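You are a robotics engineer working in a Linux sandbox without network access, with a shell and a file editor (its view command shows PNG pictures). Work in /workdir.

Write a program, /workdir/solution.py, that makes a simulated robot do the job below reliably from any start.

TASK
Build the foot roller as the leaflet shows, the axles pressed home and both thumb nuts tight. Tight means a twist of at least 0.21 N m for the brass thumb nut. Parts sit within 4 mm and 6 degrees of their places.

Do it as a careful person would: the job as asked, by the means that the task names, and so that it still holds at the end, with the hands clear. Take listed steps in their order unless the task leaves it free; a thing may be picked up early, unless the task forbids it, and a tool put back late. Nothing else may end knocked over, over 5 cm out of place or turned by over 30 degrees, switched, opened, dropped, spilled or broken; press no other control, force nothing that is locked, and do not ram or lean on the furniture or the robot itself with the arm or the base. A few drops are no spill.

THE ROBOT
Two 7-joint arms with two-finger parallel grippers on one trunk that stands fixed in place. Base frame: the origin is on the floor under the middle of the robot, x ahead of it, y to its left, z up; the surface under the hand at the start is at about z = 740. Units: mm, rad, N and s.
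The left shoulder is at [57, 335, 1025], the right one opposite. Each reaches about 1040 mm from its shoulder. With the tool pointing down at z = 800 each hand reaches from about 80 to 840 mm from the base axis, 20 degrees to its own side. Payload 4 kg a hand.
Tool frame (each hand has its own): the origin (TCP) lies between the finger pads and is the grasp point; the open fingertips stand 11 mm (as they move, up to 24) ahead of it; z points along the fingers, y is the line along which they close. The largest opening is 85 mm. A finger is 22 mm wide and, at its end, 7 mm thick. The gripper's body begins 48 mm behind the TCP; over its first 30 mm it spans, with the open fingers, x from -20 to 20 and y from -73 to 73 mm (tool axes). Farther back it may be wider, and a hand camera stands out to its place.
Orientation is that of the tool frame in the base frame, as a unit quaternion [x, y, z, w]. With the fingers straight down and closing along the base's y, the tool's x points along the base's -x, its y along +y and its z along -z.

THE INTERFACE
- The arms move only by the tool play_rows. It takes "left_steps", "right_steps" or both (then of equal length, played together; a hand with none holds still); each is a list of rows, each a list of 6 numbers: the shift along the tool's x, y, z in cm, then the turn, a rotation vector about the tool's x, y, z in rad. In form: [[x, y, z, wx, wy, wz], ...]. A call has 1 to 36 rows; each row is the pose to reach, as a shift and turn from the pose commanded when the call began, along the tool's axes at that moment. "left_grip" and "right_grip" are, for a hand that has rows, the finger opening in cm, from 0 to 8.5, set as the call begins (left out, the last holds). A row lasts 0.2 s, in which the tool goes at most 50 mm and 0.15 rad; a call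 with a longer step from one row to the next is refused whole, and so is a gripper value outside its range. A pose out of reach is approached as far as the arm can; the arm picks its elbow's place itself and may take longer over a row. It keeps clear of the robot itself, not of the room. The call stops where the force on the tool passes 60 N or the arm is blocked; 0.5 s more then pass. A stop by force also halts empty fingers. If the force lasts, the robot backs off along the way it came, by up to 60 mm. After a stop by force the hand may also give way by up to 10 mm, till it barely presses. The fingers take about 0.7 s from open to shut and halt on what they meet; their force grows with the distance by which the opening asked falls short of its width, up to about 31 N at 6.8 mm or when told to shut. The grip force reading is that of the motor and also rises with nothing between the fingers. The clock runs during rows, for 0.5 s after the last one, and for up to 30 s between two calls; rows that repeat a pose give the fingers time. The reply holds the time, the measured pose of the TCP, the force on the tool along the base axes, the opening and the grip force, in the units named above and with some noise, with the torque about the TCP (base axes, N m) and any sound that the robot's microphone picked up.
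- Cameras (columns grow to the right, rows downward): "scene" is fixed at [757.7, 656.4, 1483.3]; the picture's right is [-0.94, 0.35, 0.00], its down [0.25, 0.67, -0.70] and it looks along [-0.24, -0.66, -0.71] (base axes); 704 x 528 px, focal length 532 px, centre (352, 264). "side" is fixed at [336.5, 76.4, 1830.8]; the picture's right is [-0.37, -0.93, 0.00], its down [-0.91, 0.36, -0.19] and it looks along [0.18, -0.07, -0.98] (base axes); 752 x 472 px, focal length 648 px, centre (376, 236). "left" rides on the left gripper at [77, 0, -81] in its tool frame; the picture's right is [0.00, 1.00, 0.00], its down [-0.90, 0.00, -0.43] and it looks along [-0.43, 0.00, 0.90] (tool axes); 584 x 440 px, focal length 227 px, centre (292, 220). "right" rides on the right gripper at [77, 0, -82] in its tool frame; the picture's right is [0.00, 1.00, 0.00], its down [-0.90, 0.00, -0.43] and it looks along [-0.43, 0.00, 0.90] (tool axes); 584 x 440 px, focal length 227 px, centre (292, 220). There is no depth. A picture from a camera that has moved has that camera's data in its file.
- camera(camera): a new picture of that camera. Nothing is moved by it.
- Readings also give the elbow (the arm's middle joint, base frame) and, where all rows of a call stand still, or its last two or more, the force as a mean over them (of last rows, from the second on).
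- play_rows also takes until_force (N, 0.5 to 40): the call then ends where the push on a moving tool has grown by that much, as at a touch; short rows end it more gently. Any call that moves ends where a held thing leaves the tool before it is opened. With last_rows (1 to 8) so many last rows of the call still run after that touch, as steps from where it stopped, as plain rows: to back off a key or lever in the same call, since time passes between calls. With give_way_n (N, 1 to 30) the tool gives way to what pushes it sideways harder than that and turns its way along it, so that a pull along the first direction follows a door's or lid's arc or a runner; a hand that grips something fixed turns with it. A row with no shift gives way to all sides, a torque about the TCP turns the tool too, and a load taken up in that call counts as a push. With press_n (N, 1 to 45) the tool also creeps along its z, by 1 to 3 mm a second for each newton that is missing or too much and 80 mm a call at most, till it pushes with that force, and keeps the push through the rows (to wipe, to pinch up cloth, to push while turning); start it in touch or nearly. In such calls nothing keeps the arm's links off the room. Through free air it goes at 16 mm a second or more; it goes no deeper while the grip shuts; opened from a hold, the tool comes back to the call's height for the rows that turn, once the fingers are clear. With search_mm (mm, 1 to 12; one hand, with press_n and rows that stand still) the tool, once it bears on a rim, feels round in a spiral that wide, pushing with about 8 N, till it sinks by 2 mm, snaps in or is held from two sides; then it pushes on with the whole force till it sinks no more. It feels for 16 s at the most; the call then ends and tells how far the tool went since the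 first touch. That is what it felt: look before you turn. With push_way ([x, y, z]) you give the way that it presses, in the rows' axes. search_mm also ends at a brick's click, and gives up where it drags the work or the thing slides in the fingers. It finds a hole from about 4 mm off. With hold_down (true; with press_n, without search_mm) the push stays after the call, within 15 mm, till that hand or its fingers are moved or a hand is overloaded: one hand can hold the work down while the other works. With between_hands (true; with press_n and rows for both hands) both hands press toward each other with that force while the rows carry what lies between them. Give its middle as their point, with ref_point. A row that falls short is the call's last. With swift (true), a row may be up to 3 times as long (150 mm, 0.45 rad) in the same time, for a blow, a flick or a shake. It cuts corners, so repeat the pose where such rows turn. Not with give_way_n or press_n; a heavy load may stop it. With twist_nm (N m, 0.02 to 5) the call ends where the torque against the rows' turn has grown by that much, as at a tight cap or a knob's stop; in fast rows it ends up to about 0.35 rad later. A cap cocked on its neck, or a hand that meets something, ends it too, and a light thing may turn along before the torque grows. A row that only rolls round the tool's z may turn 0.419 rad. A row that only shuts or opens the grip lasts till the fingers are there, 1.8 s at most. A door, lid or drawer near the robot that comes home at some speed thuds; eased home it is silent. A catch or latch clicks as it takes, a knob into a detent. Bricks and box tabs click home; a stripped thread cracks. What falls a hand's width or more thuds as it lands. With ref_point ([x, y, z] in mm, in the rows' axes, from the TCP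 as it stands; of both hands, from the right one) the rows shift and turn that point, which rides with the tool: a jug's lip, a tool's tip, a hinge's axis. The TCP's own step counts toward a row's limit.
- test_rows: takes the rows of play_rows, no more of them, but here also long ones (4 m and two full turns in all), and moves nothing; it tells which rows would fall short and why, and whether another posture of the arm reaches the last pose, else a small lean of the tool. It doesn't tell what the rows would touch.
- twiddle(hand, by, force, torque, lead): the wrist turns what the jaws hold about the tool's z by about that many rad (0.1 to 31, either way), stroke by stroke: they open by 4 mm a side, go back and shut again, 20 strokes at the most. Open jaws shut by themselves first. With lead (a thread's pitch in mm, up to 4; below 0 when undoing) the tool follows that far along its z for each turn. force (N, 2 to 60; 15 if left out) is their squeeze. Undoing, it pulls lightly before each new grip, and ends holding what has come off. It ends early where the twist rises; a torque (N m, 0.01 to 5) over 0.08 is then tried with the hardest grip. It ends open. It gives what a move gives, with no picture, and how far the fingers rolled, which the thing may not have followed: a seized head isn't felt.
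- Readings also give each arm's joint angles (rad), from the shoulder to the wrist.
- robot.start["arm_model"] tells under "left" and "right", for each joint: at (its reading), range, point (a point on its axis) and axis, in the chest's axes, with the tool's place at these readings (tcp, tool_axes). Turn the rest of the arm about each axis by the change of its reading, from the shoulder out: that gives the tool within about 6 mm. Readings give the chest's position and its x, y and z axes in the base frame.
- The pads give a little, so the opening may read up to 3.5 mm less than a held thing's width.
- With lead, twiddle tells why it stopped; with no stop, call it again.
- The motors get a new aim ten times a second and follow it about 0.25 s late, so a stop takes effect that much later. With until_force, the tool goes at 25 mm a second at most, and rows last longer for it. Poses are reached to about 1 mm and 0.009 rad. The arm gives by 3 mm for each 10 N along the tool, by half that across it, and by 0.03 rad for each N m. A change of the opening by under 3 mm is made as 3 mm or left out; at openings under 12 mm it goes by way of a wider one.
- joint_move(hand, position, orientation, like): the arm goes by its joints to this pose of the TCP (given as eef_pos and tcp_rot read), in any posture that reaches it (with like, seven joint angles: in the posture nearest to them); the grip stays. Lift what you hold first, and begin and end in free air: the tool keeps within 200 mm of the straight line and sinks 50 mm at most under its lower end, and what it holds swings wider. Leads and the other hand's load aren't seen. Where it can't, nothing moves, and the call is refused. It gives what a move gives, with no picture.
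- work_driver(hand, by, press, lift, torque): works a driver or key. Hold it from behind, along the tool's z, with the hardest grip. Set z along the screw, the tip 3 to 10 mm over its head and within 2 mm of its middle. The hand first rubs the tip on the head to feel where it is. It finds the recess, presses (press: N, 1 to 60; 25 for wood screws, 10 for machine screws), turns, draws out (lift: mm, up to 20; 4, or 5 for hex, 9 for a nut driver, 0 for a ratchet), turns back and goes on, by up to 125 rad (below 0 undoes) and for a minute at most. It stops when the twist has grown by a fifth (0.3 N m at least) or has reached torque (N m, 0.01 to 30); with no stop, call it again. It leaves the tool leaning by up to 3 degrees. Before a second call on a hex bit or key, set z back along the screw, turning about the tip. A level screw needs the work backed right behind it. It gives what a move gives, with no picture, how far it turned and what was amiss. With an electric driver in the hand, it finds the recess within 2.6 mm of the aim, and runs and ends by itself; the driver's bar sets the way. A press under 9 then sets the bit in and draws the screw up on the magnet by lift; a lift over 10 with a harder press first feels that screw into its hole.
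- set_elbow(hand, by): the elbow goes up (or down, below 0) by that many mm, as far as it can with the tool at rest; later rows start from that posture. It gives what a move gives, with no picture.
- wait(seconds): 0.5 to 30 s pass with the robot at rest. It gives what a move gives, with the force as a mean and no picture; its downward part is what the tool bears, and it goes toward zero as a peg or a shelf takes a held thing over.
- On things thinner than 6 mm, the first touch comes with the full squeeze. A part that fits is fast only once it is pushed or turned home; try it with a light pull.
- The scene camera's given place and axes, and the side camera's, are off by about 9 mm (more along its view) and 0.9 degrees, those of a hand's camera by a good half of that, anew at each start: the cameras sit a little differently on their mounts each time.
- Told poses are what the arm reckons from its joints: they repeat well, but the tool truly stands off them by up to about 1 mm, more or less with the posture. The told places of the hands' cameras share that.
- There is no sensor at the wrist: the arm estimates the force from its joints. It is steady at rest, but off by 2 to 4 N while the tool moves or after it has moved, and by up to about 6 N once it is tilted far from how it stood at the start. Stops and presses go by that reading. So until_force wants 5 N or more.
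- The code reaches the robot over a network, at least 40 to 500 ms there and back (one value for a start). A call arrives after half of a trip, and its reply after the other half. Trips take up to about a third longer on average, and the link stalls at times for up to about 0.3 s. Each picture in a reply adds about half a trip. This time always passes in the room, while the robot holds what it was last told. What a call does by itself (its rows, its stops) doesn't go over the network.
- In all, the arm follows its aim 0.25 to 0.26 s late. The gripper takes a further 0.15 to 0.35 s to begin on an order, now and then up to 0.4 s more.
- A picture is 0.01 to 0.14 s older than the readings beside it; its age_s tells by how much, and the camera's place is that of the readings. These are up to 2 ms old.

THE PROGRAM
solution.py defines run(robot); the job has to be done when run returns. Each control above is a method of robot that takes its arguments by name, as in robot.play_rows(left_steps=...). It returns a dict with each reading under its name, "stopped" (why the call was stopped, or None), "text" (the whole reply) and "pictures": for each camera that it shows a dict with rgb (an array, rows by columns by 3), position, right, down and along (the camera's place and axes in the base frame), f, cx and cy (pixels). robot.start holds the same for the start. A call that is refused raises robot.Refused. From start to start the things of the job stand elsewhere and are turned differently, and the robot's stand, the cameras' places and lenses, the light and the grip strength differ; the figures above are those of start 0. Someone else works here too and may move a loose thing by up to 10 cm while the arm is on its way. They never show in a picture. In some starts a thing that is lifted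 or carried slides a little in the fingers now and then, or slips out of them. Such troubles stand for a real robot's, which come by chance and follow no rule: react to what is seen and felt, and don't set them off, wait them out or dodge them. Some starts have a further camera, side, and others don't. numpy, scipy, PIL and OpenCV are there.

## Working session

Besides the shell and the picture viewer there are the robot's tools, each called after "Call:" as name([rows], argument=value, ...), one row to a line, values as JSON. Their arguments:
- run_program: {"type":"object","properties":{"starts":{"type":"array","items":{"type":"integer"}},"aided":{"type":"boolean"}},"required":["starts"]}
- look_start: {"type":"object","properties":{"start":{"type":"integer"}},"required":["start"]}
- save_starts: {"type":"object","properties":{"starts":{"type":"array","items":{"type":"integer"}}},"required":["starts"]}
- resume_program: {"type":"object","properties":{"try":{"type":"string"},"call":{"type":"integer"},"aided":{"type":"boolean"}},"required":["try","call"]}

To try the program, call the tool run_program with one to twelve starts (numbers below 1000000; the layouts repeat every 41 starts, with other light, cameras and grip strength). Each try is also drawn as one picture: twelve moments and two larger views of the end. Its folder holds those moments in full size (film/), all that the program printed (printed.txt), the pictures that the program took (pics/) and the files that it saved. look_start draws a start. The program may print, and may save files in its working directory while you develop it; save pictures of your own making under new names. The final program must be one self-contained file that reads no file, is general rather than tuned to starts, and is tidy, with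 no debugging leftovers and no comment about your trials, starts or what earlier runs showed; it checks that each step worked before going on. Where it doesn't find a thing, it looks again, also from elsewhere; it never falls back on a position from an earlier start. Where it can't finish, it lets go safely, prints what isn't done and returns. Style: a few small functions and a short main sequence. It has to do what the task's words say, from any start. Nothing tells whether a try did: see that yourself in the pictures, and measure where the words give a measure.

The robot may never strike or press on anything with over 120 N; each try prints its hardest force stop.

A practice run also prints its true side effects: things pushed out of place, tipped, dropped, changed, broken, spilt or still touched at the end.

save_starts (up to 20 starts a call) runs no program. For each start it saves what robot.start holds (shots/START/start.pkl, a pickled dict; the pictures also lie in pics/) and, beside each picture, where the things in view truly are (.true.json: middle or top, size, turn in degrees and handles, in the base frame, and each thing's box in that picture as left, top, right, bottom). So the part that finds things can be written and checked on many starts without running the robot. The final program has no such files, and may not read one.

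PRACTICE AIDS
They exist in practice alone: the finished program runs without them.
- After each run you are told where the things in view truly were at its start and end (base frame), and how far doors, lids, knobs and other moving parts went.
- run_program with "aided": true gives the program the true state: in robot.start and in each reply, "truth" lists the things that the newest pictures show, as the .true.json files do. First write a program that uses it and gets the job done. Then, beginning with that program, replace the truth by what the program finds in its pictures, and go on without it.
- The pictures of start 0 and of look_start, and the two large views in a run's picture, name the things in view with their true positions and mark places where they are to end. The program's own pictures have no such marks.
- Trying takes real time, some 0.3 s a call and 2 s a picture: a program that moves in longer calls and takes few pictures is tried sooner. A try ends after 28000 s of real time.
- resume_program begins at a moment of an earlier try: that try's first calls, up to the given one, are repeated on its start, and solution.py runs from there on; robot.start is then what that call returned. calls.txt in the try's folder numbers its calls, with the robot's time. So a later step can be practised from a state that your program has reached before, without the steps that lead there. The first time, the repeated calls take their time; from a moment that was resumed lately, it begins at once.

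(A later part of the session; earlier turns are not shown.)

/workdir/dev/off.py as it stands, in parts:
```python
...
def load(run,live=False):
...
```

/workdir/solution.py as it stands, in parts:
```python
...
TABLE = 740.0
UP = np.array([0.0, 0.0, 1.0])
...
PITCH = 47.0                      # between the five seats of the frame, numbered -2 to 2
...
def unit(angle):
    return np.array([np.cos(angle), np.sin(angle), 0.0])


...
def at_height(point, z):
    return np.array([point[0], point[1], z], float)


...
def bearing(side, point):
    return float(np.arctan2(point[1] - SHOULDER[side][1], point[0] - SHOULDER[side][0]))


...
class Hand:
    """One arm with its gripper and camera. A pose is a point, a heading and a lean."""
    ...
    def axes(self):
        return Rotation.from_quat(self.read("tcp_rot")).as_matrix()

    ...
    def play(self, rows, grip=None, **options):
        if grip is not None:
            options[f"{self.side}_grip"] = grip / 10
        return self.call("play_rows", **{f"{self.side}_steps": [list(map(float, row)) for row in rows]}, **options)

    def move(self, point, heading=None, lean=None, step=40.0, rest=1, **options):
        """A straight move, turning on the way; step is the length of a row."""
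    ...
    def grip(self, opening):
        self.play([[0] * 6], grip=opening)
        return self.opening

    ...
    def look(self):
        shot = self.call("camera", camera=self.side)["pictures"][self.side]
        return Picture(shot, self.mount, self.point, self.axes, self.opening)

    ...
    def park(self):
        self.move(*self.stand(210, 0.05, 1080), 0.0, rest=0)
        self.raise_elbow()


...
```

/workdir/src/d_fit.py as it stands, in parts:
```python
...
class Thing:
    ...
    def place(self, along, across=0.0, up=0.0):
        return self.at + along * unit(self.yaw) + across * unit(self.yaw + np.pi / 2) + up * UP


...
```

```bash
cd /workdir && cat src/d_fit.py src/e_find.py src/f_hand.py dev/hooks.py dev/off.py dev/lay.py dev/e5.py dev/t1.py
```

```text
# ---------------------------------------------------------------- exact places from edges

@dataclass(eq=False)
class Thing:
    kind: str
    at: np.ndarray                # the middle of its foot
    yaw: float = 0.0

    def place(self, along, across=0.0, up=0.0):
        return self.at + along * unit(self.yaw) + across * unit(self.yaw + np.pi / 2) + up * UP


def circle(radius, count=20):
    rays = np.array([unit(angle) for angle in np.arange(count) * 2 * np.pi / count])
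    return radius * rays, rays


@lru_cache(maxsize=None)
def outline(kind):
    """Points on the edges of a board's top face, and at each the way from wood to not wood."""
    length, width, height = SIZE[kind]
    points, ways = [], []
    for s in (-1, 1):
        for t in np.linspace(-1, 1, 28):
            points.append([t * (length / 2 - 6), s * width / 2, 0])
            ways.append([0, s, 0])
        for t in np.linspace(-1, 1, 10):
            points.append([s * length / 2, t * (width / 2 - 6), 0])
            ways.append([s, 0, 0])
    for seat in range(-2, 3) if kind == "bar" else range(-1, 2):
        rim, rays = circle(3.5 if abs(seat) == 2 else 5.6, 12)
        points += list(rim + [seat * PITCH, 0, 0])
        ways += list(-rays)
    return np.array(points) + height * UP, np.array(ways, float)


def turned(points, yaw):
    return points @ np.array([unit(yaw), unit(yaw + np.pi / 2), UP])


def trace(picture, image, points, ways, reach):
    """Looks across each edge point for the sharpest fall of image.
    Returns the pixels found, the directions searched and the falls (0 for none)."""
    pixels = picture.project(points)
    ahead = picture.project(points + 0.2 * ways) - pixels
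    along = picture.project(points + 0.2 * np.cross(ways, UP)) - pixels
    across = along[:, ::-1] * [-1, 1]
    across *= (np.sign((across * ahead).sum(1)) / (np.linalg.norm(across, axis=1) + 1e-9))[:, None]
    steps = np.arange(-reach - 1, reach + 1.01, 0.5)
    lines = (pixels[:, None] + steps[:, None] * across[:, None]).astype(np.float32)
    seen = cv2.remap(picture.open_view, lines[..., 0], lines[..., 1], cv2.INTER_LINEAR).min(1) > 0.99
    profile = cv2.remap(image, lines[..., 0], lines[..., 1], cv2.INTER_CUBIC, borderMode=cv2.BORDER_REPLICATE)
    fall = profile[:, :-2] - profile[:, 2:]
    best, each = np.clip(fall.argmax(1), 1, fall.shape[1] - 2), np.arange(len(points))
    before, peak, after = (fall[each, best + k] for k in (-1, 0, 1))
    offset = steps[best + 1] + 0.25 * np.clip((after - before) / np.maximum(2 * peak - before - after, 1e-6), -1, 1)
    return pixels + offset[:, None] * across, across, peak * (seen & (peak >= before) & (peak >= after))


def fit_board(board, pictures, mount=None, reaches=(6, 3, 2)):
    """Moves the board, and the camera's mount if given, till its outline lies on the edges in the
    pictures. Returns which points of the outline then match, by picture."""
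    local, ways = outline(board.kind)

    def misfits(values, found):
        board.at, board.yaw = at_height(values, board.at[2]), values[2] / 100
        if mount is not None:
            mount[:] = values[3:]
        points = board.at + turned(local, board.yaw)
        return np.array([np.where(good, ((picture.project(points) - pixels) * across).sum(1), 9.0)
                         for picture, (pixels, across, good) in zip(pictures, found)])

    for reach in reaches:
        found = []
        for picture in pictures:
            points = board.at + turned(local, board.yaw)
            pixels, across, fall = trace(picture, picture.wood_edges, points, turned(ways, board.yaw), reach)
            found.append((pixels, across, fall > 0.06))
        start = np.r_[board.at[:2], board.yaw * 100, [] if mount is None else mount]
        values = least_squares(lambda v: np.r_[misfits(v, found).ravel(), (v - start) / 30], start,
                               loss="cauchy", f_scale=reach / 5, max_nfev=12).x
        errors = misfits(values, found)
    return np.abs(errors) < 0.6


# ---------------------------------------------------------------- finding things on the table

CELL = 3.0
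GRID = np.stack(np.meshgrid(np.arange(150, 1100, CELL), np.arange(-750, 780, CELL), [0.0], indexing="ij"), -1)[:, :, 0]


def cell_of(point):
    return tuple(np.clip(np.round((point[:2] - GRID[0, 0, :2]) / CELL).astype(int), 0, np.array(GRID.shape[:2]) - 1))


def table_map(pictures, stuff, heights):
    """For each spot of the table, how surely this stuff is over it at all these heights (0 to 1).
    Near views count most; a spot that no picture shows gives 0."""
    total, weights = np.zeros(GRID.shape[:2]), np.full(GRID.shape[:2], 1e-3)
    planes = [GRID + (TABLE + height) * UP for height in heights]
    for picture in pictures:
        mask = picture.mask(stuff)
        weight = np.min([picture.sample(picture.open_view, plane) for plane in planes], axis=0)
        weight = weight * (400 / np.linalg.norm(planes[0] - picture.told_origin, axis=-1)) ** 6
        total += weight * np.min([picture.sample(mask, plane) for plane in planes], axis=0)
        weights += weight
    return (total / weights).astype(np.float32)


def box_distance(points, middle, yaw, length, width, round_=0.0):
    """Signed distance, seen from above, to a box with rounded corners."""
    local = np.abs(turned(points - middle, -yaw)[..., :2]) - [length / 2 - round_, width / 2 - round_]
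    return np.linalg.norm(np.maximum(local, 0), axis=-1) + np.minimum(local.max(-1), 0) - round_


def stencil(half_size):
    ticks = np.arange(-(half_size // CELL), half_size // CELL + 1) * CELL
    return np.stack(np.meshgrid(ticks, ticks, [0.0], indexing="ij"), -1)[:, :, 0]


def mean_over(image, region):
    return cv2.filter2D(image, -1, (region / region.sum()).astype(np.float32), borderType=cv2.BORDER_CONSTANT)


def best_pose(score_at, yaws):
    """The highest score over all spots and these yaws, with its spot and yaw."""
    scores = ((score_at(yaw), yaw) for yaw in yaws)
    score, yaw = max(scores, key=lambda pair: pair[0].max())
    return float(score.max()), at_height(GRID[np.unravel_index(score.argmax(), score.shape)], TABLE), float(yaw)


def find_box(evidence, kind):
    """The best place for a box of this kind: evidence inside it and none right around it."""
    length, width, _ = SIZE[kind]
    points = stencil(length / 2 + 25)

    def score_at(yaw):
        distance = box_distance(points, 0, yaw, length, width)
        inside, around = distance < 0, (distance >= 0) & (distance < 7)
        return cv2.filter2D(evidence, -1, (inside / inside.sum() - around / around.sum()).astype(np.float32))

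    score, at, yaw = best_pose(score_at, np.arange(0, np.pi, 0.045))
    return score, Thing(kind, at, yaw)


def find_boards(pictures, kinds):
    """The frame and the bar. They differ in width and holes, so their edges tell which is which."""
    evidence, spots = table_map(pictures, "wood", [17]), []
    for _ in kinds:
        score, board = find_box(evidence, "frame")
        if score > 0.3:
            evidence[box_distance(GRID, board.at, board.yaw, 275, 76) < 0] = 0
            spots.append(board)

    def tried(spot, kind):
        fits = []
        for picture in sorted(pictures, key=lambda p: flat(p.told_origin - spot.at))[:3]:
            board = Thing(kind, spot.at, spot.yaw)
            fits.append((fit_board(board, [picture], reaches=(10, 5, 3, 2)).mean(), board))
        return max(fits, key=lambda fit: fit[0])

    fits = {(spot, kind): tried(spot, kind) for spot in spots for kind in kinds}
    choices = [[fits[pair] for pair in zip(spots, order)] for order in itertools.permutations(kinds)]
    best = max(choices, key=lambda choice: sum(share for share, _ in choice))
    return [board for share, board in best if share > 0.3]


# ---------------------------------------------------------------- the hands

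class Hand:
    """One arm with its gripper and camera. A pose is a point, a heading and a lean."""

    def __init__(self, robot, side, readings):
        self.robot, self.side, self.readings = robot, side, readings
        self.mount = np.zeros(6)

    def call(self, control, **arguments):
        reply = getattr(self.robot, control)(**arguments)
        self.readings.update(reply)
        return reply

    def read(self, name):
        return np.array(self.readings[f"{self.side}_{name}"], float)

    @property
    def point(self):
        return self.read("eef_pos")

    @property
    def axes(self):
        return Rotation.from_quat(self.read("tcp_rot")).as_matrix()

    @property
    def opening(self):
        return float(self.read("opening"))

    @property
    def heading(self):
        """Unwound by the last joint, which is at zero with the camera facing away from the shoulder."""
        roll = self.read("joint angles")[6] * (-1 if self.side == "left" else 1)
        rough = bearing(self.side, self.point) + roll
        return rough + wrap(np.arctan2(self.axes[0, 1], -self.axes[1, 1]) - rough)

    @property
    def lean(self):
        return float(np.arctan2(self.axes[2, 0], -self.axes[2, 2]))

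    def play(self, rows, grip=None, **options):
        if grip is not None:
            options[f"{self.side}_grip"] = grip / 10
        return self.call("play_rows", **{f"{self.side}_steps": [list(map(float, row)) for row in rows]}, **options)

    def move(self, point, heading=None, lean=None, step=40.0, rest=1, **options):
        """A straight move, turning on the way; step is the length of a row."""
        start, axes, angles = self.point, self.axes, np.array([self.heading, self.lean])
        turn = np.array([angles[0] if heading is None else heading, angles[1] if lean is None else lean]) - angles
        count = int(max(flat(turn) * 320 / step, np.linalg.norm(point - start) / step)) + 1
        if count > 33 or flat(turn) > 2.8:
            reply = self.move((start + point) / 2, *(angles + turn / 2), step, rest, **options)
            return reply if reply["stopped"] else self.move(point, *(angles + turn), step, rest, **options)
        rows = [[*(axes.T @ (point - start) * part / 10),
                 *Rotation.from_matrix(axes.T @ tool_axes(*(angles + turn * part))).as_rotvec()]
                for part in np.arange(1, count + 1) / count]
        return self.play(rows + rows[-1:] * rest, **options)

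    def grip(self, opening):
        self.play([[0] * 6], grip=opening)
        return self.opening

    def raise_elbow(self):
        """Keeps the elbow over the line to the wrist, away from the walls and the other arm."""
        aside = unit(bearing(self.side, self.point - WRIST_TO_TCP * self.axes[:, 2]) + np.pi / 2)
        if abs((self.read("elbow") - SHOULDER[self.side]) @ aside) > 90:
            self.call("set_elbow", hand=self.side, by=200)

    def look(self):
        shot = self.call("camera", camera=self.side)["pictures"][self.side]
        return Picture(shot, self.mount, self.point, self.axes, self.opening)

    def stand(self, radius, outward, z):
        """The point at this distance from the shoulder, turned outward to the hand's own side."""
        angle = outward if self.side == "left" else -outward
        return at_height(SHOULDER[self.side] + radius * unit(angle), z), angle

    def park(self):
        self.move(*self.stand(210, 0.05, 1080), 0.0, rest=0)
        self.raise_elbow()



# ======== development hooks (not part of the final program)
import pickle as _pickle, time as _time
_REC=[]; _look=Hand.look; _call=Hand.call; _N=[0]
def _look2(self):
    p=_look(self); s=self.readings['pictures'][self.side]
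    import inspect
    _REC.append(dict(shot={k:v for k,v in s.items() if k!='rgb'},side=self.side,mount=self.mount.copy(),tcp=p.tcp,axes=p.axes,opening=p.opening,call=_N[0],
        tag='/'.join(f.function for f in inspect.stack(0)[1:4]),truth=self.readings.get('truth'),clock=self.readings['clock']))
    p.index=len(_REC)-1
    return p
_LOG=[]
def _call2(self,control,**a):
    import inspect
    r=_call(self,control,**a); _N[0]+=1
    if control!='camera':
        s=self.side; ex={k:v for k,v in r.items() if not (k.startswith(('left_','right_','chest','left joints','right joints')) or k in('text','pictures','truth','clock')) and v}
        _LOG.append(f"{_N[0]} t{r.get('clock')} {s[0]} {'/'.join(f.function for f in inspect.stack(0)[1:6] if f.function not in('play','call','move','run','_run','<module>'))} { {k:v for k,v in a.items() if 'steps' not in k and k!='hand'} } p{r.get(s+'_eef_pos')} h{self.heading:.3f} l{self.lean:.3f} F{r.get(s+'_contact_force')} T{r.get(s+'_wrist_torque')} o{r.get(s+'_opening')} g{r.get(s+'_finger_force')} {ex}")
    else: _LOG.append(f"{_N[0]} look #{len(_REC)}")
    return r
Hand.look=_look2; Hand.call=_call2
_run=run
def run(robot):
    try: _run(robot)
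    finally:
        _pickle.dump(_REC,open('rec.pkl','wb')); open('log.txt','w').write('\n'.join(_LOG))
"""offline helpers: load the sources and a run's pictures"""
import sys,glob,pickle,json,os,re
sys.path.insert(0,'/workdir/dev')
exec(''.join(open(f).read() for f in sorted(glob.glob('/workdir/src/*.py'))),globals())
from lay import things as truth_of
np.set_printoptions(precision=2,suppress=True,linewidth=200)
def load(run,live=False):
    run=glob.glob(f'/workdir/runs/{run}')[0]
    rec=pickle.load(open(run+'/rec.pkl','rb'))
    files=[f for f in sorted(glob.glob(run+'/pics/*.png'),key=lambda f:int(os.path.basename(f).split('_')[0])) if not os.path.basename(f).startswith('000') and ('left' in f or 'right' in f)]
    files=files[len(files)-len(rec):]
    mounts={'left':np.zeros(6),'right':np.zeros(6)}; out=[]
    for i,(r,f) in enumerate(zip(rec,files)):
        shot=dict(r['shot'],rgb=cv2.imread(f)[:,:,::-1])
        p=Picture(shot,mounts[r['side']],r['tcp'],r['axes'],r['opening']); p.side=r['side']; p.tag=r['tag']; p.truth=r['truth']; p.index=i; p.rec=r; out.append(p)
        if live: mounts[r['side']][:]=r['mount']
    return out,mounts
def bgr(p): return np.ascontiguousarray(p.rgb[:,:,::-1].astype(np.uint8))
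def sheet(ims,cols,name='v.jpg'):
    ims=list(ims)
    while len(ims)%cols: ims.append(np.zeros_like(ims[0]))
    cv2.imwrite('/workdir/dev/'+name,np.vstack([np.hstack(ims[i:i+cols]) for i in range(0,len(ims),cols)]),[1,90])
COL={'table':(120,60,0),'grey':(130,130,130),'paper':(255,255,255),'wood':(90,180,255),'red':(0,0,255),'dark':(140,0,140),'brass':(0,255,0)}
def classes(p):
    o=np.zeros(p.rgb.shape,np.uint8)
    for k,c in COL.items(): o[p.mask(k)>0]=c
    o[p.open_view<.5]//=3
    return o
import pickle, numpy as np, json, glob
def things(s):
    out={}
    for f in glob.glob(f'/workdir/shots/{s}/pics/*.true.json'):
        for t in json.load(open(f))['things']:
            out[(t['name'],tuple(t['centre']))]=t
    return list(out.values())
if __name__=='__main__':
    names=set()
    for s in range(40):
        T=things(s)
        for t in T: names.add((t['name'],tuple(t['size']),tuple(t['foot_top_z'])))
        f=lambda n:[(int(t['centre'][0]),int(t['centre'][1]),int(t['yaw'])) for t in T if n in t['name']]
        print(s,'F',f('frame'),'B',f('bar'),'A',[a[:2] for a in f('axle')],'n',len(T))
    for n in sorted(names): print(n)
    for n in ['pale','dark','red','axle','frame','bar']:
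        P=np.array([t['centre'] for s in range(40) for t in things(s) if n in t['name']]); print(n,P.min(0),P.max(0))
def run(robot):
    readings=dict(robot.start)
    hands=[Hand(robot,s,readings) for s in('left','right')]
    T={t['name']:t for t in robot.start['truth']}
    for h in hands: h.move(at_height(h.point,1060),rest=0); h.park()
    for h in hands:
        for r,o,l in ((340,.2,.17),(580,0,.26),(620,-.5,.26),(430,-.66,.09)):
            h.move(*h.stand(r,o,1040),l,rest=2); h.raise_elbow(); h.look()
        cs=[np.array(T[n]['centre']) for n in('wooden side bar','foot roller frame') if n in T]
        c=min(cs,key=lambda c:flat(c-SHOULDER[h.side])); b=bearing(h.side,c)
        r=np.clip(flat(c-SHOULDER[h.side]),330,620); p=SHOULDER[h.side]+r*unit(b)
        for turn,lean,z in ((-2.3,0,945),(-1.15,0,1020),(0,0,945),(0,.4,945),(1.15,0,1020),(2.3,0,945)):
            q=at_height(p,z)-(100*unit(b) if lean else 0)
            print(reaches(h.side,q,b+turn,lean),end=' ')
            h.move(q,b+turn,lean,rest=2); h.look()
        h.move(at_height(h.point,1020),rest=0); h.park()
import sys,time; sys.path.insert(0,'/workdir/dev')
from off import *
for s in (1,2,6,9,29,34):
    P,m=load(f'007_start{s}'); T={t['name'].split()[-1]:t for t in truth_of(s)}
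    t0=time.time()
    B=find_boards(P[:4]+P[10:14],['frame','bar'])
    print(s,[(b.kind,(b.at-T[b.kind]['centre'])[:2].round(1),round(np.degrees(wrap(b.yaw-np.radians(T[b.kind]['yaw']),np.pi)),1)) for b in B],round(time.time()-t0,1))
    for side,o in (('left',0),('right',10)):
        b=min(B,key=lambda b:flat(b.at-SHOULDER[side]))
        for idx in (range(10),range(4,10),(0,1,2,3,4,6,9),(0,1,2,3,4,7,9),(0,1,2,3,4,6,7,9)):
            m[side][:]=0; c=Thing(b.kind,b.at,b.yaw); pics=[P[o+i] for i in idx]
            for p in pics: p.__dict__.pop('open_view',None)
            g=fit_board(c,pics,m[side],reaches=(16,10,6,3,2,2))
            p=P[o+6]; og,ax=p.camera(); m2=p.axes.T@(og-p.tcp)
            if len(idx)==10: ref=m[side].copy(); q=p.tcp+p.axes@[0,0,60]; loc=(q-og)@ax; print('  ',side,b.kind,m[side],g.mean(1),(c.at-T[b.kind]['centre'])[:2])
            else: print('       ',len(idx),m[side]-ref,'err at tool',p.axes.T@(og+ax@loc-q))
```

View /workdir/start0/pics/000_scene.png

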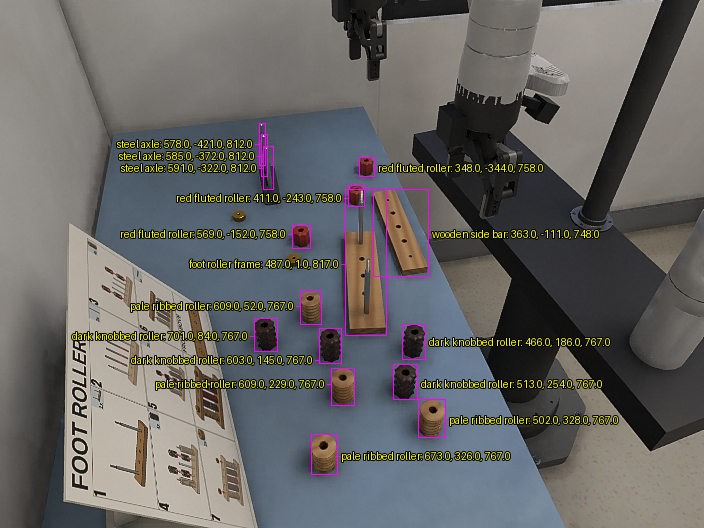

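View /workdir/dev/leaf.jpg

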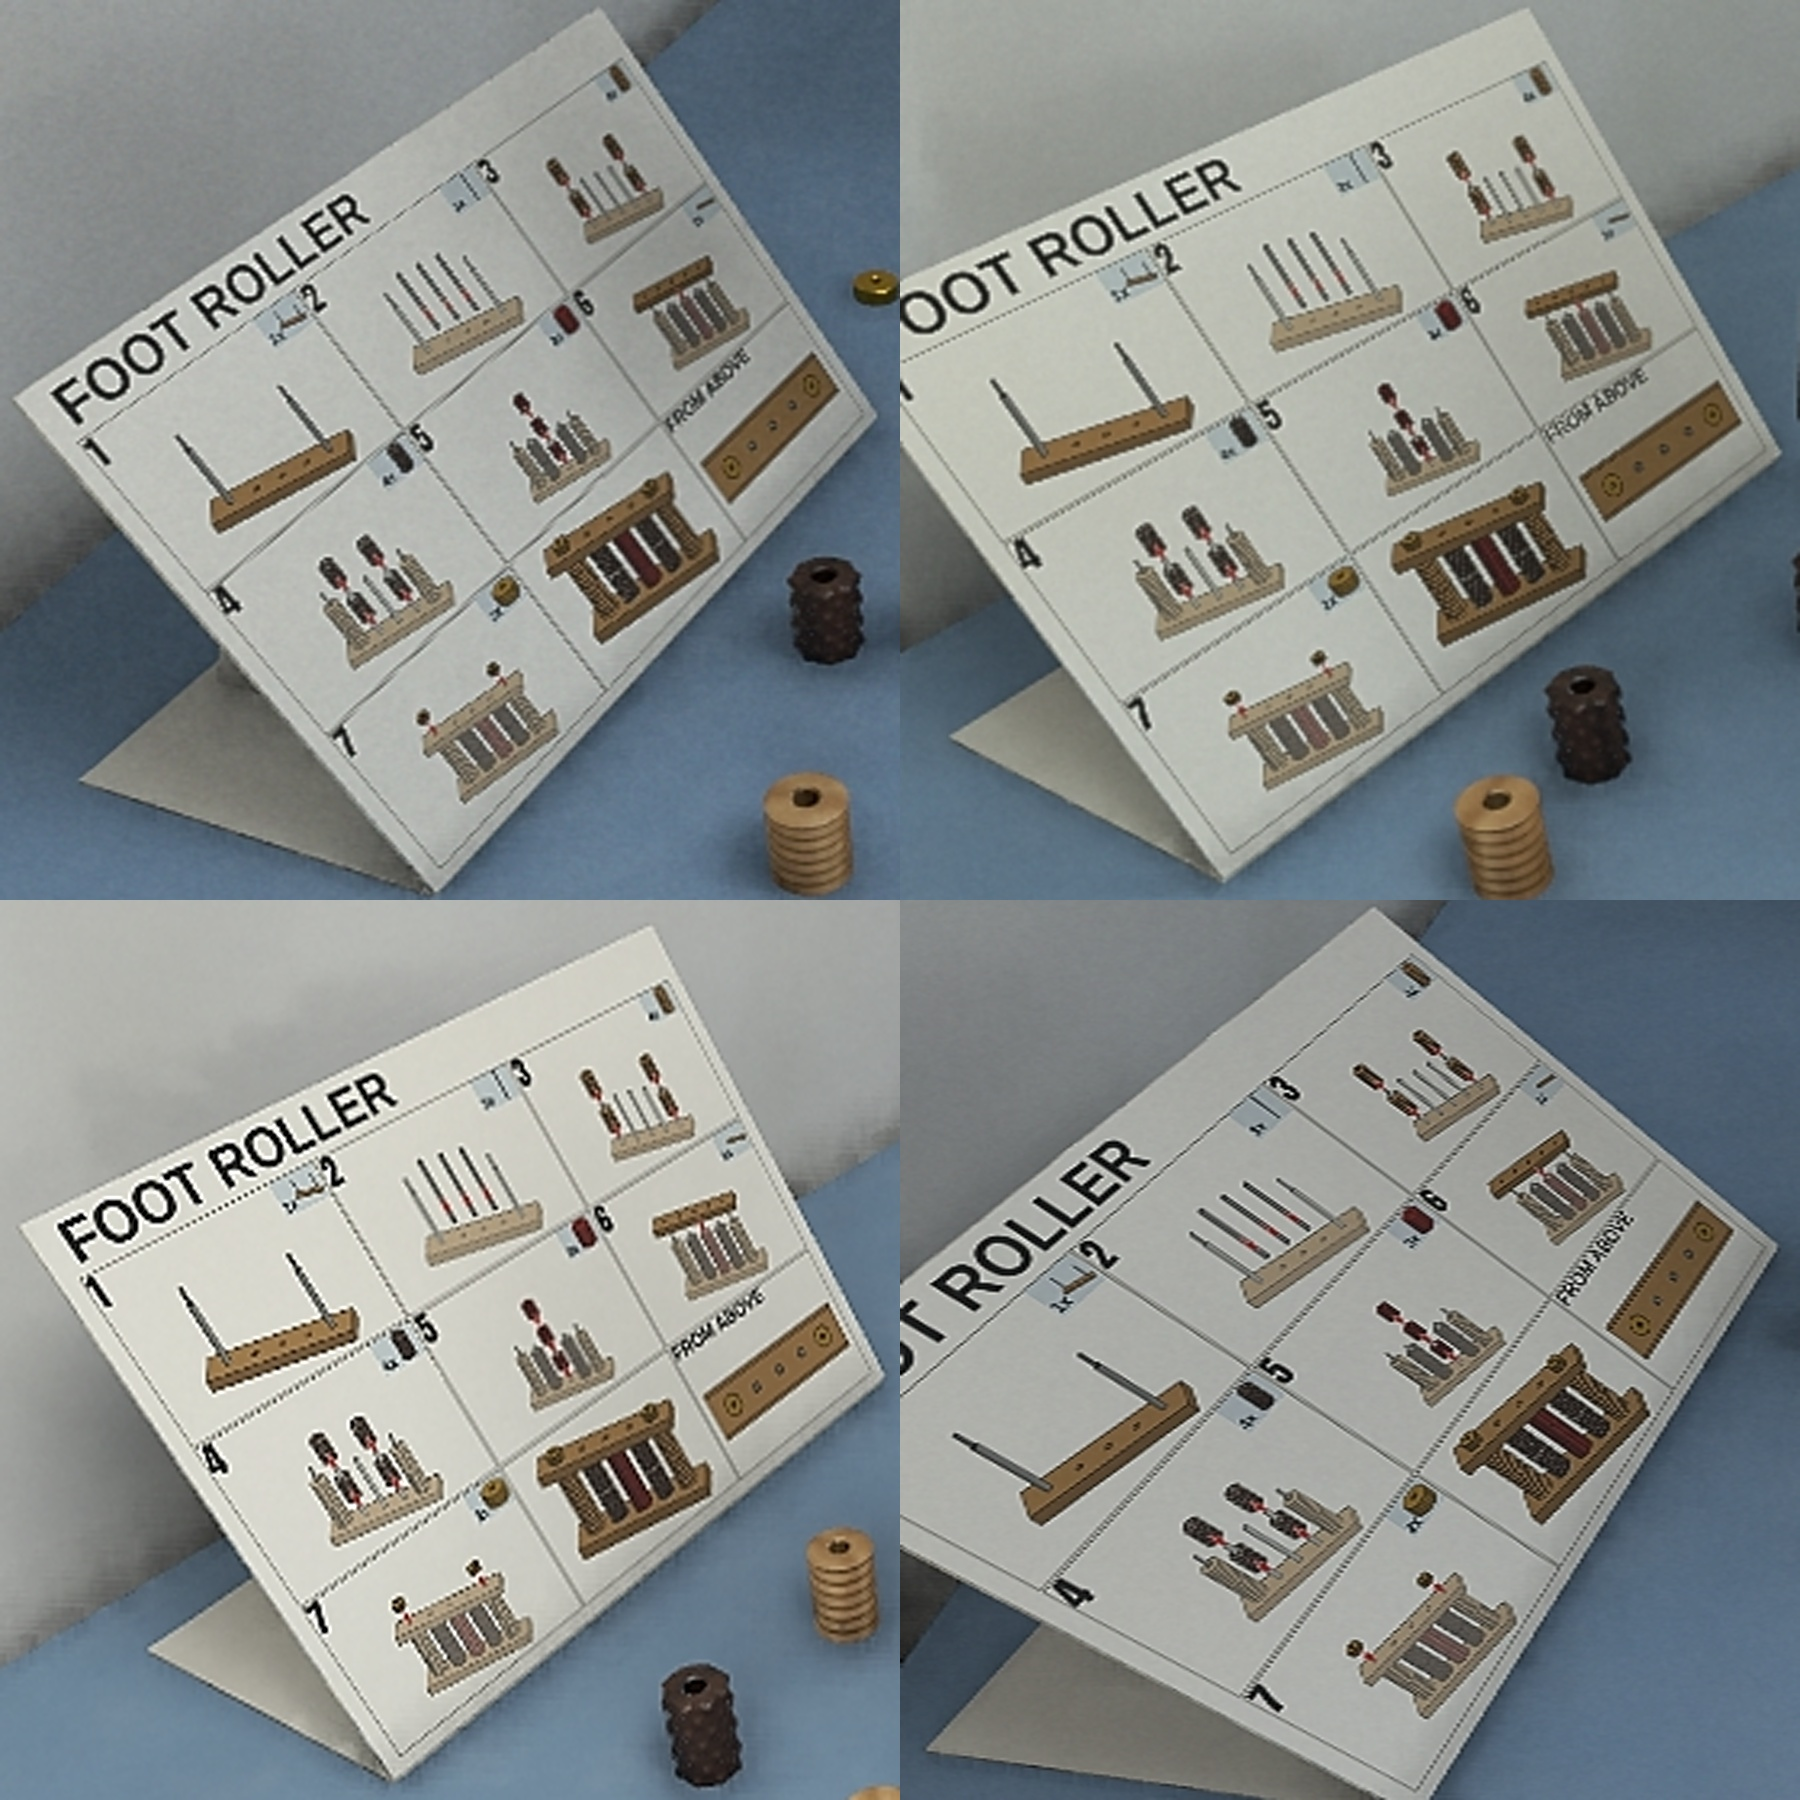

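```bash
cd /workdir && ls runs/007_start2 runs/007_start2/pics | head -60 && cat runs/007_start2/log.txt | cut -c1-220 | head -30 && python3 -c "
import json;print(json.dumps(json.load(open('shots/0/pics/000_scene.true.json')) if 0 else '')) " ; ls shots/0/pics; cat shots/0/pics/*scene.true.json | head -c 1500
```

```text
runs/007_start2:
calls.txt
film
film.png
log.txt
pics
printed.txt
rec.pkl
solution.py

runs/007_start2/pics:
000_left.json
000_left.png
000_right.json
000_right.png
000_scene.json
000_scene.png
000_side.json
000_side.png
011_left.json
011_left.png
014_left.json
014_left.png
016_left.json
016_left.png
019_left.json
019_left.png
022_left.json
022_left.png
024_left.json
024_left.png
027_left.json
027_left.png
029_left.json
029_left.png
032_left.json
032_left.png
034_left.json
034_left.png
039_right.json
039_right.png
041_right.json
041_right.png
044_right.json
044_right.png
046_right.json
046_right.png
049_right.json
049_right.png
051_right.json
051_right.png
054_right.json
054_right.png
056_right.json
056_right.png
059_right.json
059_right.png
061_right.json
061_right.png
1 t0.8 l  {} p[538.5, 78.8, 1060.4] h-3.142 l-0.002 F[1.7, 0.5, 0.0] T[0.01, 0.31, -0.2] o85.2 g0.0 {}
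2 t4.2 l park {} p[401.9, 212.3, 1069.6] h-1.543 l0.001 F[1.5, 0.2, -0.3] T[0.09, 0.08, 0.05] o85.2 g0.0 {}
3 t7.5 l park {} p[267.1, 345.8, 1081.0] h0.046 l0.004 F[1.7, 0.5, 0.0] T[0.19, 0.09, -0.06] o85.2 g0.0 {}
4 t8.4 r  {} p[457.2, -293.0, 1060.5] h3.142 l0.000 F[1.0, -0.1, 1.8] T[0.1, 0.14, 0.19] o85.2 g0.1 {}
5 t11.7 r park {} p[362.0, -319.2, 1069.5] h1.543 l-0.003 F[1.7, 0.8, -0.2] T[-0.1, 0.37, 0.0] o85.2 g0.1 {}
6 t15.0 r park {} p[266.5, -346.3, 1080.4] h-0.046 l-0.000 F[1.7, 0.2, 0.0] T[0.06, 0.35, 0.07] o85.2 g0.0 {}
7 t17.5 r raise_elbow/park {'by': 200} p[267.2, -346.2, 1080.8] h-0.042 l-0.002 F[0.4, 0.3, -0.3] T[-0.04, 0.04, 0.01] o85.2 g0.0 {'right hand out of reach, approached as far as the arm can': 'row 1'}
8 t19.5 l  {} p[390.2, 403.6, 1039.2] h0.203 l0.167 F[0.7, -0.6, 0.1] T[0.17, 0.06, 0.05] o85.2 g0.0 {}
9 look #0
10 t22.4 l  {} p[637.6, 334.7, 1041.0] h0.002 l0.263 F[1.8, 0.7, 0.6] T[-0.2, 0.18, -0.09] o85.2 g0.2 {}
11 look #1
12 t25.5 l  {} p[599.7, 37.6, 1039.1] h-0.503 l0.258 F[-0.1, -0.6, -0.1] T[-0.03, -0.04, -0.06] o85.2 g0.0 {}
13 look #2
14 t28.2 l  {} p[396.8, 71.3, 1040.3] h-0.661 l0.092 F[1.7, -0.1, 0.9] T[0.15, 0.09, 0.01] o85.2 g0.2 {}
15 look #3
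16 t33.4 l  {} p[435.2, 28.0, 945.3] h-2.981 l0.004 F[0.2, -0.2, -0.3] T[0.06, 0.04, -0.06] o85.2 g0.0 {}
17 look #4
18 t36.9 l  {} p[433.0, 28.6, 1019.8] h-1.835 l0.000 F[0.5, -0.5, -0.3] T[0.06, -0.01, -0.12] o85.2 g0.1 {}
19 look #5
20 t40.4 l  {} p[433.6, 27.8, 945.2] h-0.679 l-0.003 F[0.6, 0.0, 0.1] T[0.17, -0.13, -0.06] o85.2 g0.0 {}
21 look #6
22 t42.6 l  {} p[356.4, 91.1, 944.8] h-0.682 l0.403 F[0.5, -0.3, 0.1] T[0.02, 0.08, 0.0] o85.2 g0.1 {}
23 look #7
24 t46.1 l  {} p[434.8, 27.8, 1019.6] h0.462 l-0.001 F[0.8, -0.4, 0.9] T[0.17, 0.08, -0.08] o85.2 g0.1 {}
25 look #8
26 t49.6 l  {} p[433.8, 27.8, 944.6] h1.613 l-0.001 F[1.4, 0.3, 0.7] T[0.05, 0.12, 0.12] o85.2 g0.1 {}
27 look #9
28 t51.1 l  {} p[433.9, 28.2, 1021.3] h1.613 l-0.003 F[1.3, -0.1, 0.3] T[0.09, 0.13, -0.09] o85.2 g0.1 {}
29 t54.6 l park {} p[265.2, 344.4, 1079.6] h0.054 l-0.004 F[0.6, 0.3, -0.2] T[-0.01, -0.01, -0.06] o85.2 g0.1 {}
30 t56.5 r  {} p[390.1, -403.3, 1039.6] h-0.203 l0.171 F[-0.1, 1.4, -0.7] T[-0.22, -0.03, 0.15] o85.2 g0.0 {}
""
000_left.json
000_left.png
000_left.true.json
000_right.json
000_right.png
000_right.true.json
000_scene.json
000_scene.png
000_scene.true.json
000_side.json
000_side.png
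000_side.true.json
{"time_s": 0.0, "things": [{"name": "foot roller frame", "centre": [487.0, 1.0, 817.0], "size": [260.0, 64.0, 155.0], "yaw": -107.0, "tilt": 0, "foot_top_z": [740.0, 895.0], "box": [345, 189, 386, 335]}, {"name": "wooden side bar", "centre": [363.0, -111.0, 748.0], "size": [260.0, 52.0, 16.0], "yaw": 81.0, "tilt": 0, "foot_top_z": [740.0, 756.0], "box": [373, 189, 428, 276]}, {"name": "pale ribbed roller", "centre": [609.0, 52.0, 767.0], "size": [35.0, 33.0, 54.0], "yaw": -127.0, "tilt": 0, "foot_top_z": [740.0, 794.0], "box": [300, 291, 321, 324]}, {"name": "pale ribbed roller", "centre": [502.0, 328.0, 767.0], "size": [35.0, 33.0, 54.0], "yaw": 54.0, "tilt": 0, "foot_top_z": [740.0, 794.0], "box": [418, 399, 445, 437]}, {"name": "pale ribbed roller", "centre": [673.0, 326.0, 767.0], "size": [35.0, 33.0, 54.0], "yaw": 53.0, "tilt": 0, "foot_top_z": [740.0, 794.0], "box": [311, 434, 337, 474]}, {"name": "pale ribbed roller", "centre": [609.0, 229.0, 767.0], "size": [35.0, 33.0, 54.0], "yaw": -156.0, "tilt": 0, "foot_top_z": [740.0, 794.0], "box": [331, 368, 354, 405]}, {"name": "dark knobbed roller", "centre": [466.0, 186.0, 767.0], "size": [35.0, 33.0, 54.0], "yaw": 87.0, "tilt": 0, "foot_top_z": [740.0, 794.0], "box": [402, 324, 425, 359]}, {"name": "dark knobbed roller", "centre": [513.0, 254.0, 767.0], "size": [35.0, 33.0, 54.0], "yaw": -154.0, "tilt": 0, "foot_top_z": [740.0, 794.0], "box": [393, 364, 417, 399]}, {"name": "dark knobbed roller", "centre": [701.0, 84.0, 76
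```

```bash
cd /workdir && cat > dev/mk.sh <<'E'
#!/bin/bash
# mk.sh [main file]  -> solution.py with dev hooks
cat /workdir/src/*.py "$@" /workdir/dev/hooks.py > /workdir/solution.py && python3 -m py_compile /workdir/solution.py && echo ok
E
chmod +x dev/mk.sh
cat > dev/e6.py <<'E'
def run(robot):
    readings=dict(robot.start)
    L,R=[Hand(robot,s,readings) for s in('left','right')]
    T=robot.start['truth']
    fr=[t for t in T if 'frame' in t['name']][0]
    frame=Thing('frame',at_height(fr['centre'],TABLE),np.radians(fr['yaw']+180))
    for h in (L,R): h.move(at_height(h.point,1060),rest=0); h.park()
    h=R
    axles=[np.array(t['centre']) for t in T if 'axle' in t['name']]
    for i,(a,seat) in enumerate(zip(axles,(0,1,-1))):
        lean=(0,0,.3)[i]
        hd=bearing('right',a)
        h.move(at_height(a,1000),hd,lean,grip=30,rest=0)
        h.move(at_height(a,930),hd,lean,rest=2); h.look()
        z=(868,860,865)[i]
        h.move(at_height(a,z),hd,lean,rest=2,step=20); h.look()
        h.grip(0); h.look()
        h.move(at_height(a,z+30),hd,lean,step=5,rest=2)
        h.move(at_height(a,z+165),hd,lean,rest=2); h.look()
        s=frame.place(seat*PITCH); hd=frame.yaw
        if i==2: hd=bearing('right',s)
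        h.move(at_height(s,z+165),hd,lean,rest=0)
        h.move(at_height(s,z+12+15),hd,lean,rest=2); h.look()
        off=[0,2.5,0][i]*unit(1.)
        h.move(at_height(s+off,z+12+4),hd,lean,rest=2); h.look()
        h.move(at_height(s+off,z-10),hd,lean,step=2,rest=0,until_force=6)
        way=list(h.axes.T@-UP)
        if i==1:
            r=h.play([[0]*6]*4,press_n=15,search_mm=4); print(r['text'][-500:])
        for f in (10,20,30,45):
            r=h.play([[0]*6]*10,press_n=f,push_way=way)
        print(r['text'][-300:])
        h.look()
        h.grip(30)
        h.move(at_height(h.point,930),rest=2); h.look()
        print([ (t['centre'],t['tilt'],t['foot_top_z']) for t in readings['truth'] if 'axle' in t['name']])
        h.move(at_height(h.point,1000),rest=0)
    h.park()
E
dev/mk.sh dev/e6.py
```

```text
ok
```

Call:
run_program(starts=[0], aided=true)

```text
start 0: the program ran to its end; ended at 179 s after 85 calls; force stops 0; side effects: none; picture: runs/008_start0/film.png
truly, at the start (base frame, mm): foot roller frame middle [487.0, 1.0, 817.0], turned -107.0 degrees; wooden side bar middle [363.0, -111.0, 748.0], turned 81.0 degrees; pale ribbed roller middle [609.0, 52.0, 767.0], turned -127.0 degrees; pale ribbed roller middle [502.0, 328.0, 767.0], turned 54.0 degrees; pale ribbed roller middle [673.0, 326.0, 767.0], turned 53.0 degrees; pale ribbed roller middle [609.0, 229.0, 767.0], turned -156.0 degrees; dark knobbed roller middle [466.0, 186.0, 767.0], turned 87.0 degrees; dark knobbed roller middle [513.0, 254.0, 767.0], turned -154.0 degrees; dark knobbed roller middle [701.0, 84.0, 767.0], turned -153.0 degrees; dark knobbed roller middle [603.0, 145.0, 767.0], turned 145.0 degrees; red fluted roller middle [569.0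, -152.0, 758.0], turned -162.0 degrees; red fluted roller middle [348.0, -344.0, 758.0], turned -153.0 degrees; red fluted roller middle [411.0, -243.0, 758.0], turned -20.0 degrees; steel axle middle [591.0, -322.0, 812.0], turned 172.0 degrees; steel axle middle [585.0, -372.0, 812.0], turned 172.0 degrees; steel axle middle [578.0, -421.0, 812.0], turned 172.0 degrees
truly, at the end (base frame, mm): foot roller frame middle [488.0, 2.0, 817.0], turned -107.0 degrees; wooden side bar middle [363.0, -111.0, 748.0], turned 81.0 degrees; pale ribbed roller middle [609.0, 52.0, 767.0], turned -127.0 degrees; pale ribbed roller middle [502.0, 328.0, 767.0], turned 54.0 degrees; pale ribbed roller middle [673.0, 326.0, 767.0], turned 53.0 degrees; pale ribbed roller middle [609.0, 229.0, 767.0], turned -156.0 degrees; dark knobbed roller middle [466.0, 186.0, 767.0], turned 87.0 degrees; dark knobbed roller middle [513.0, 254.0, 767.0], turned -154.0 degrees; dark knobbed roller middle [701.0, 84.0, 767.0], turned -153.0 degrees; dark knobbed roller middle [603.0, 145.0, 767.0], turned 145.0 degrees; red fluted roller middle [569.0, -152.0, 758.0], turned -162.0 degrees; red fluted roller middle [348.0, -344.0, 758.0], turned -153.0 degrees; red fluted roller middle [411.0, -243.0, 758.0], turned -20.0 degrees; steel axle middle [488.0, 2.0, 813.0], turned -119.0 degrees; steel axle middle [502.0, 47.0, 813.0], turned -121.0 degrees; steel axle middle [475.0, -43.0, 813.0], turned -143.0 degrees
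_force: 30.8
right_joint angles: [0.213, 0.948, -0.866, 1.435, 0.761, 1.105, 0.063]
right_elbow: [393.1, -265.9, 1274.9]
right joints allow a turn about the tool's z of: [4.363, -3.316]
chest position: [-0.8, -0.1, 1024.8]
chest axes: [[1.0, 0.0, 0.0009], [0.0, 1.0, 0.0001], [-0.0009, -0.0001, 1.0]]
[([488.0, 2.0, 813.0], 0, [746.0, 879.0]), ([585.0, -372.0, 812.0], 0, [746.0, 879.0]), ([578.0, -421.0, 812.0], 0, [746.0, 879.0])]
ntact_force: [2.2, -1.1, 7.4]
right_mean force: [0.94, -0.29, 7.94]
right_wrist_torque: [-0.22, 0.0, -0.01]
right_opening: 9.6
right_finger_force: 30.9
right_joint angles: [0.333, 0.956, -0.824, 1.237, 0.702, 1.225, 0.108]
right_elbow: [385.0, -225.0, 1271.0]
right joints allow a turn about the tool's z of: [4.189, -3.142]
the right tool went since the first touch: [-0.9, 0.3, -1.2]
chest position: [-0.0, -0.2, 1024.8]
chest axes: [[1.0, 0.0, 0.0001], [0.0, 1.0, 0.0001], [-0.0001, -0.0001, 1.0]]
_force: 30.9
right_joint angles: [0.337, 0.991, -0.796, 1.264, 0.714, 1.159, 0.098]
right_elbow: [392.0, -220.9, 1259.0]
right joints allow a turn about the tool's z of: [4.189, -3.142]
chest position: [-0.8, -0.2, 1024.8]
chest axes: [[1.0, 0.0, 0.0008], [0.0, 1.0, 0.0003], [-0.0008, -0.0003, 1.0]]
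[([488.0, 2.0, 813.0], 0, [746.0, 879.0]), ([502.0, 47.0, 813.0], 0, [746.0, 879.0]), ([578.0, -421.0, 812.0], 0, [746.0, 879.0])]
force: 30.6
right_joint angles: [0.243, 0.642, -0.517, 1.929, 0.805, 0.429, -0.724]
right_elbow: [304.2, -275.9, 1363.0]
right joints allow a turn about the tool's z of: [4.189, -4.189]
chest position: [-0.7, -0.1, 1024.9]
chest axes: [[1.0, 0.0, 0.0008], [0.0, 1.0, 0.0001], [-0.0008, -0.0001, 1.0]]
[([488.0, 2.0, 813.0], 0, [746.0, 879.0]), ([502.0, 47.0, 813.0], 0, [746.0, 879.0]), ([475.0, -43.0, 813.0], 0, [746.0, 879.0])]
```

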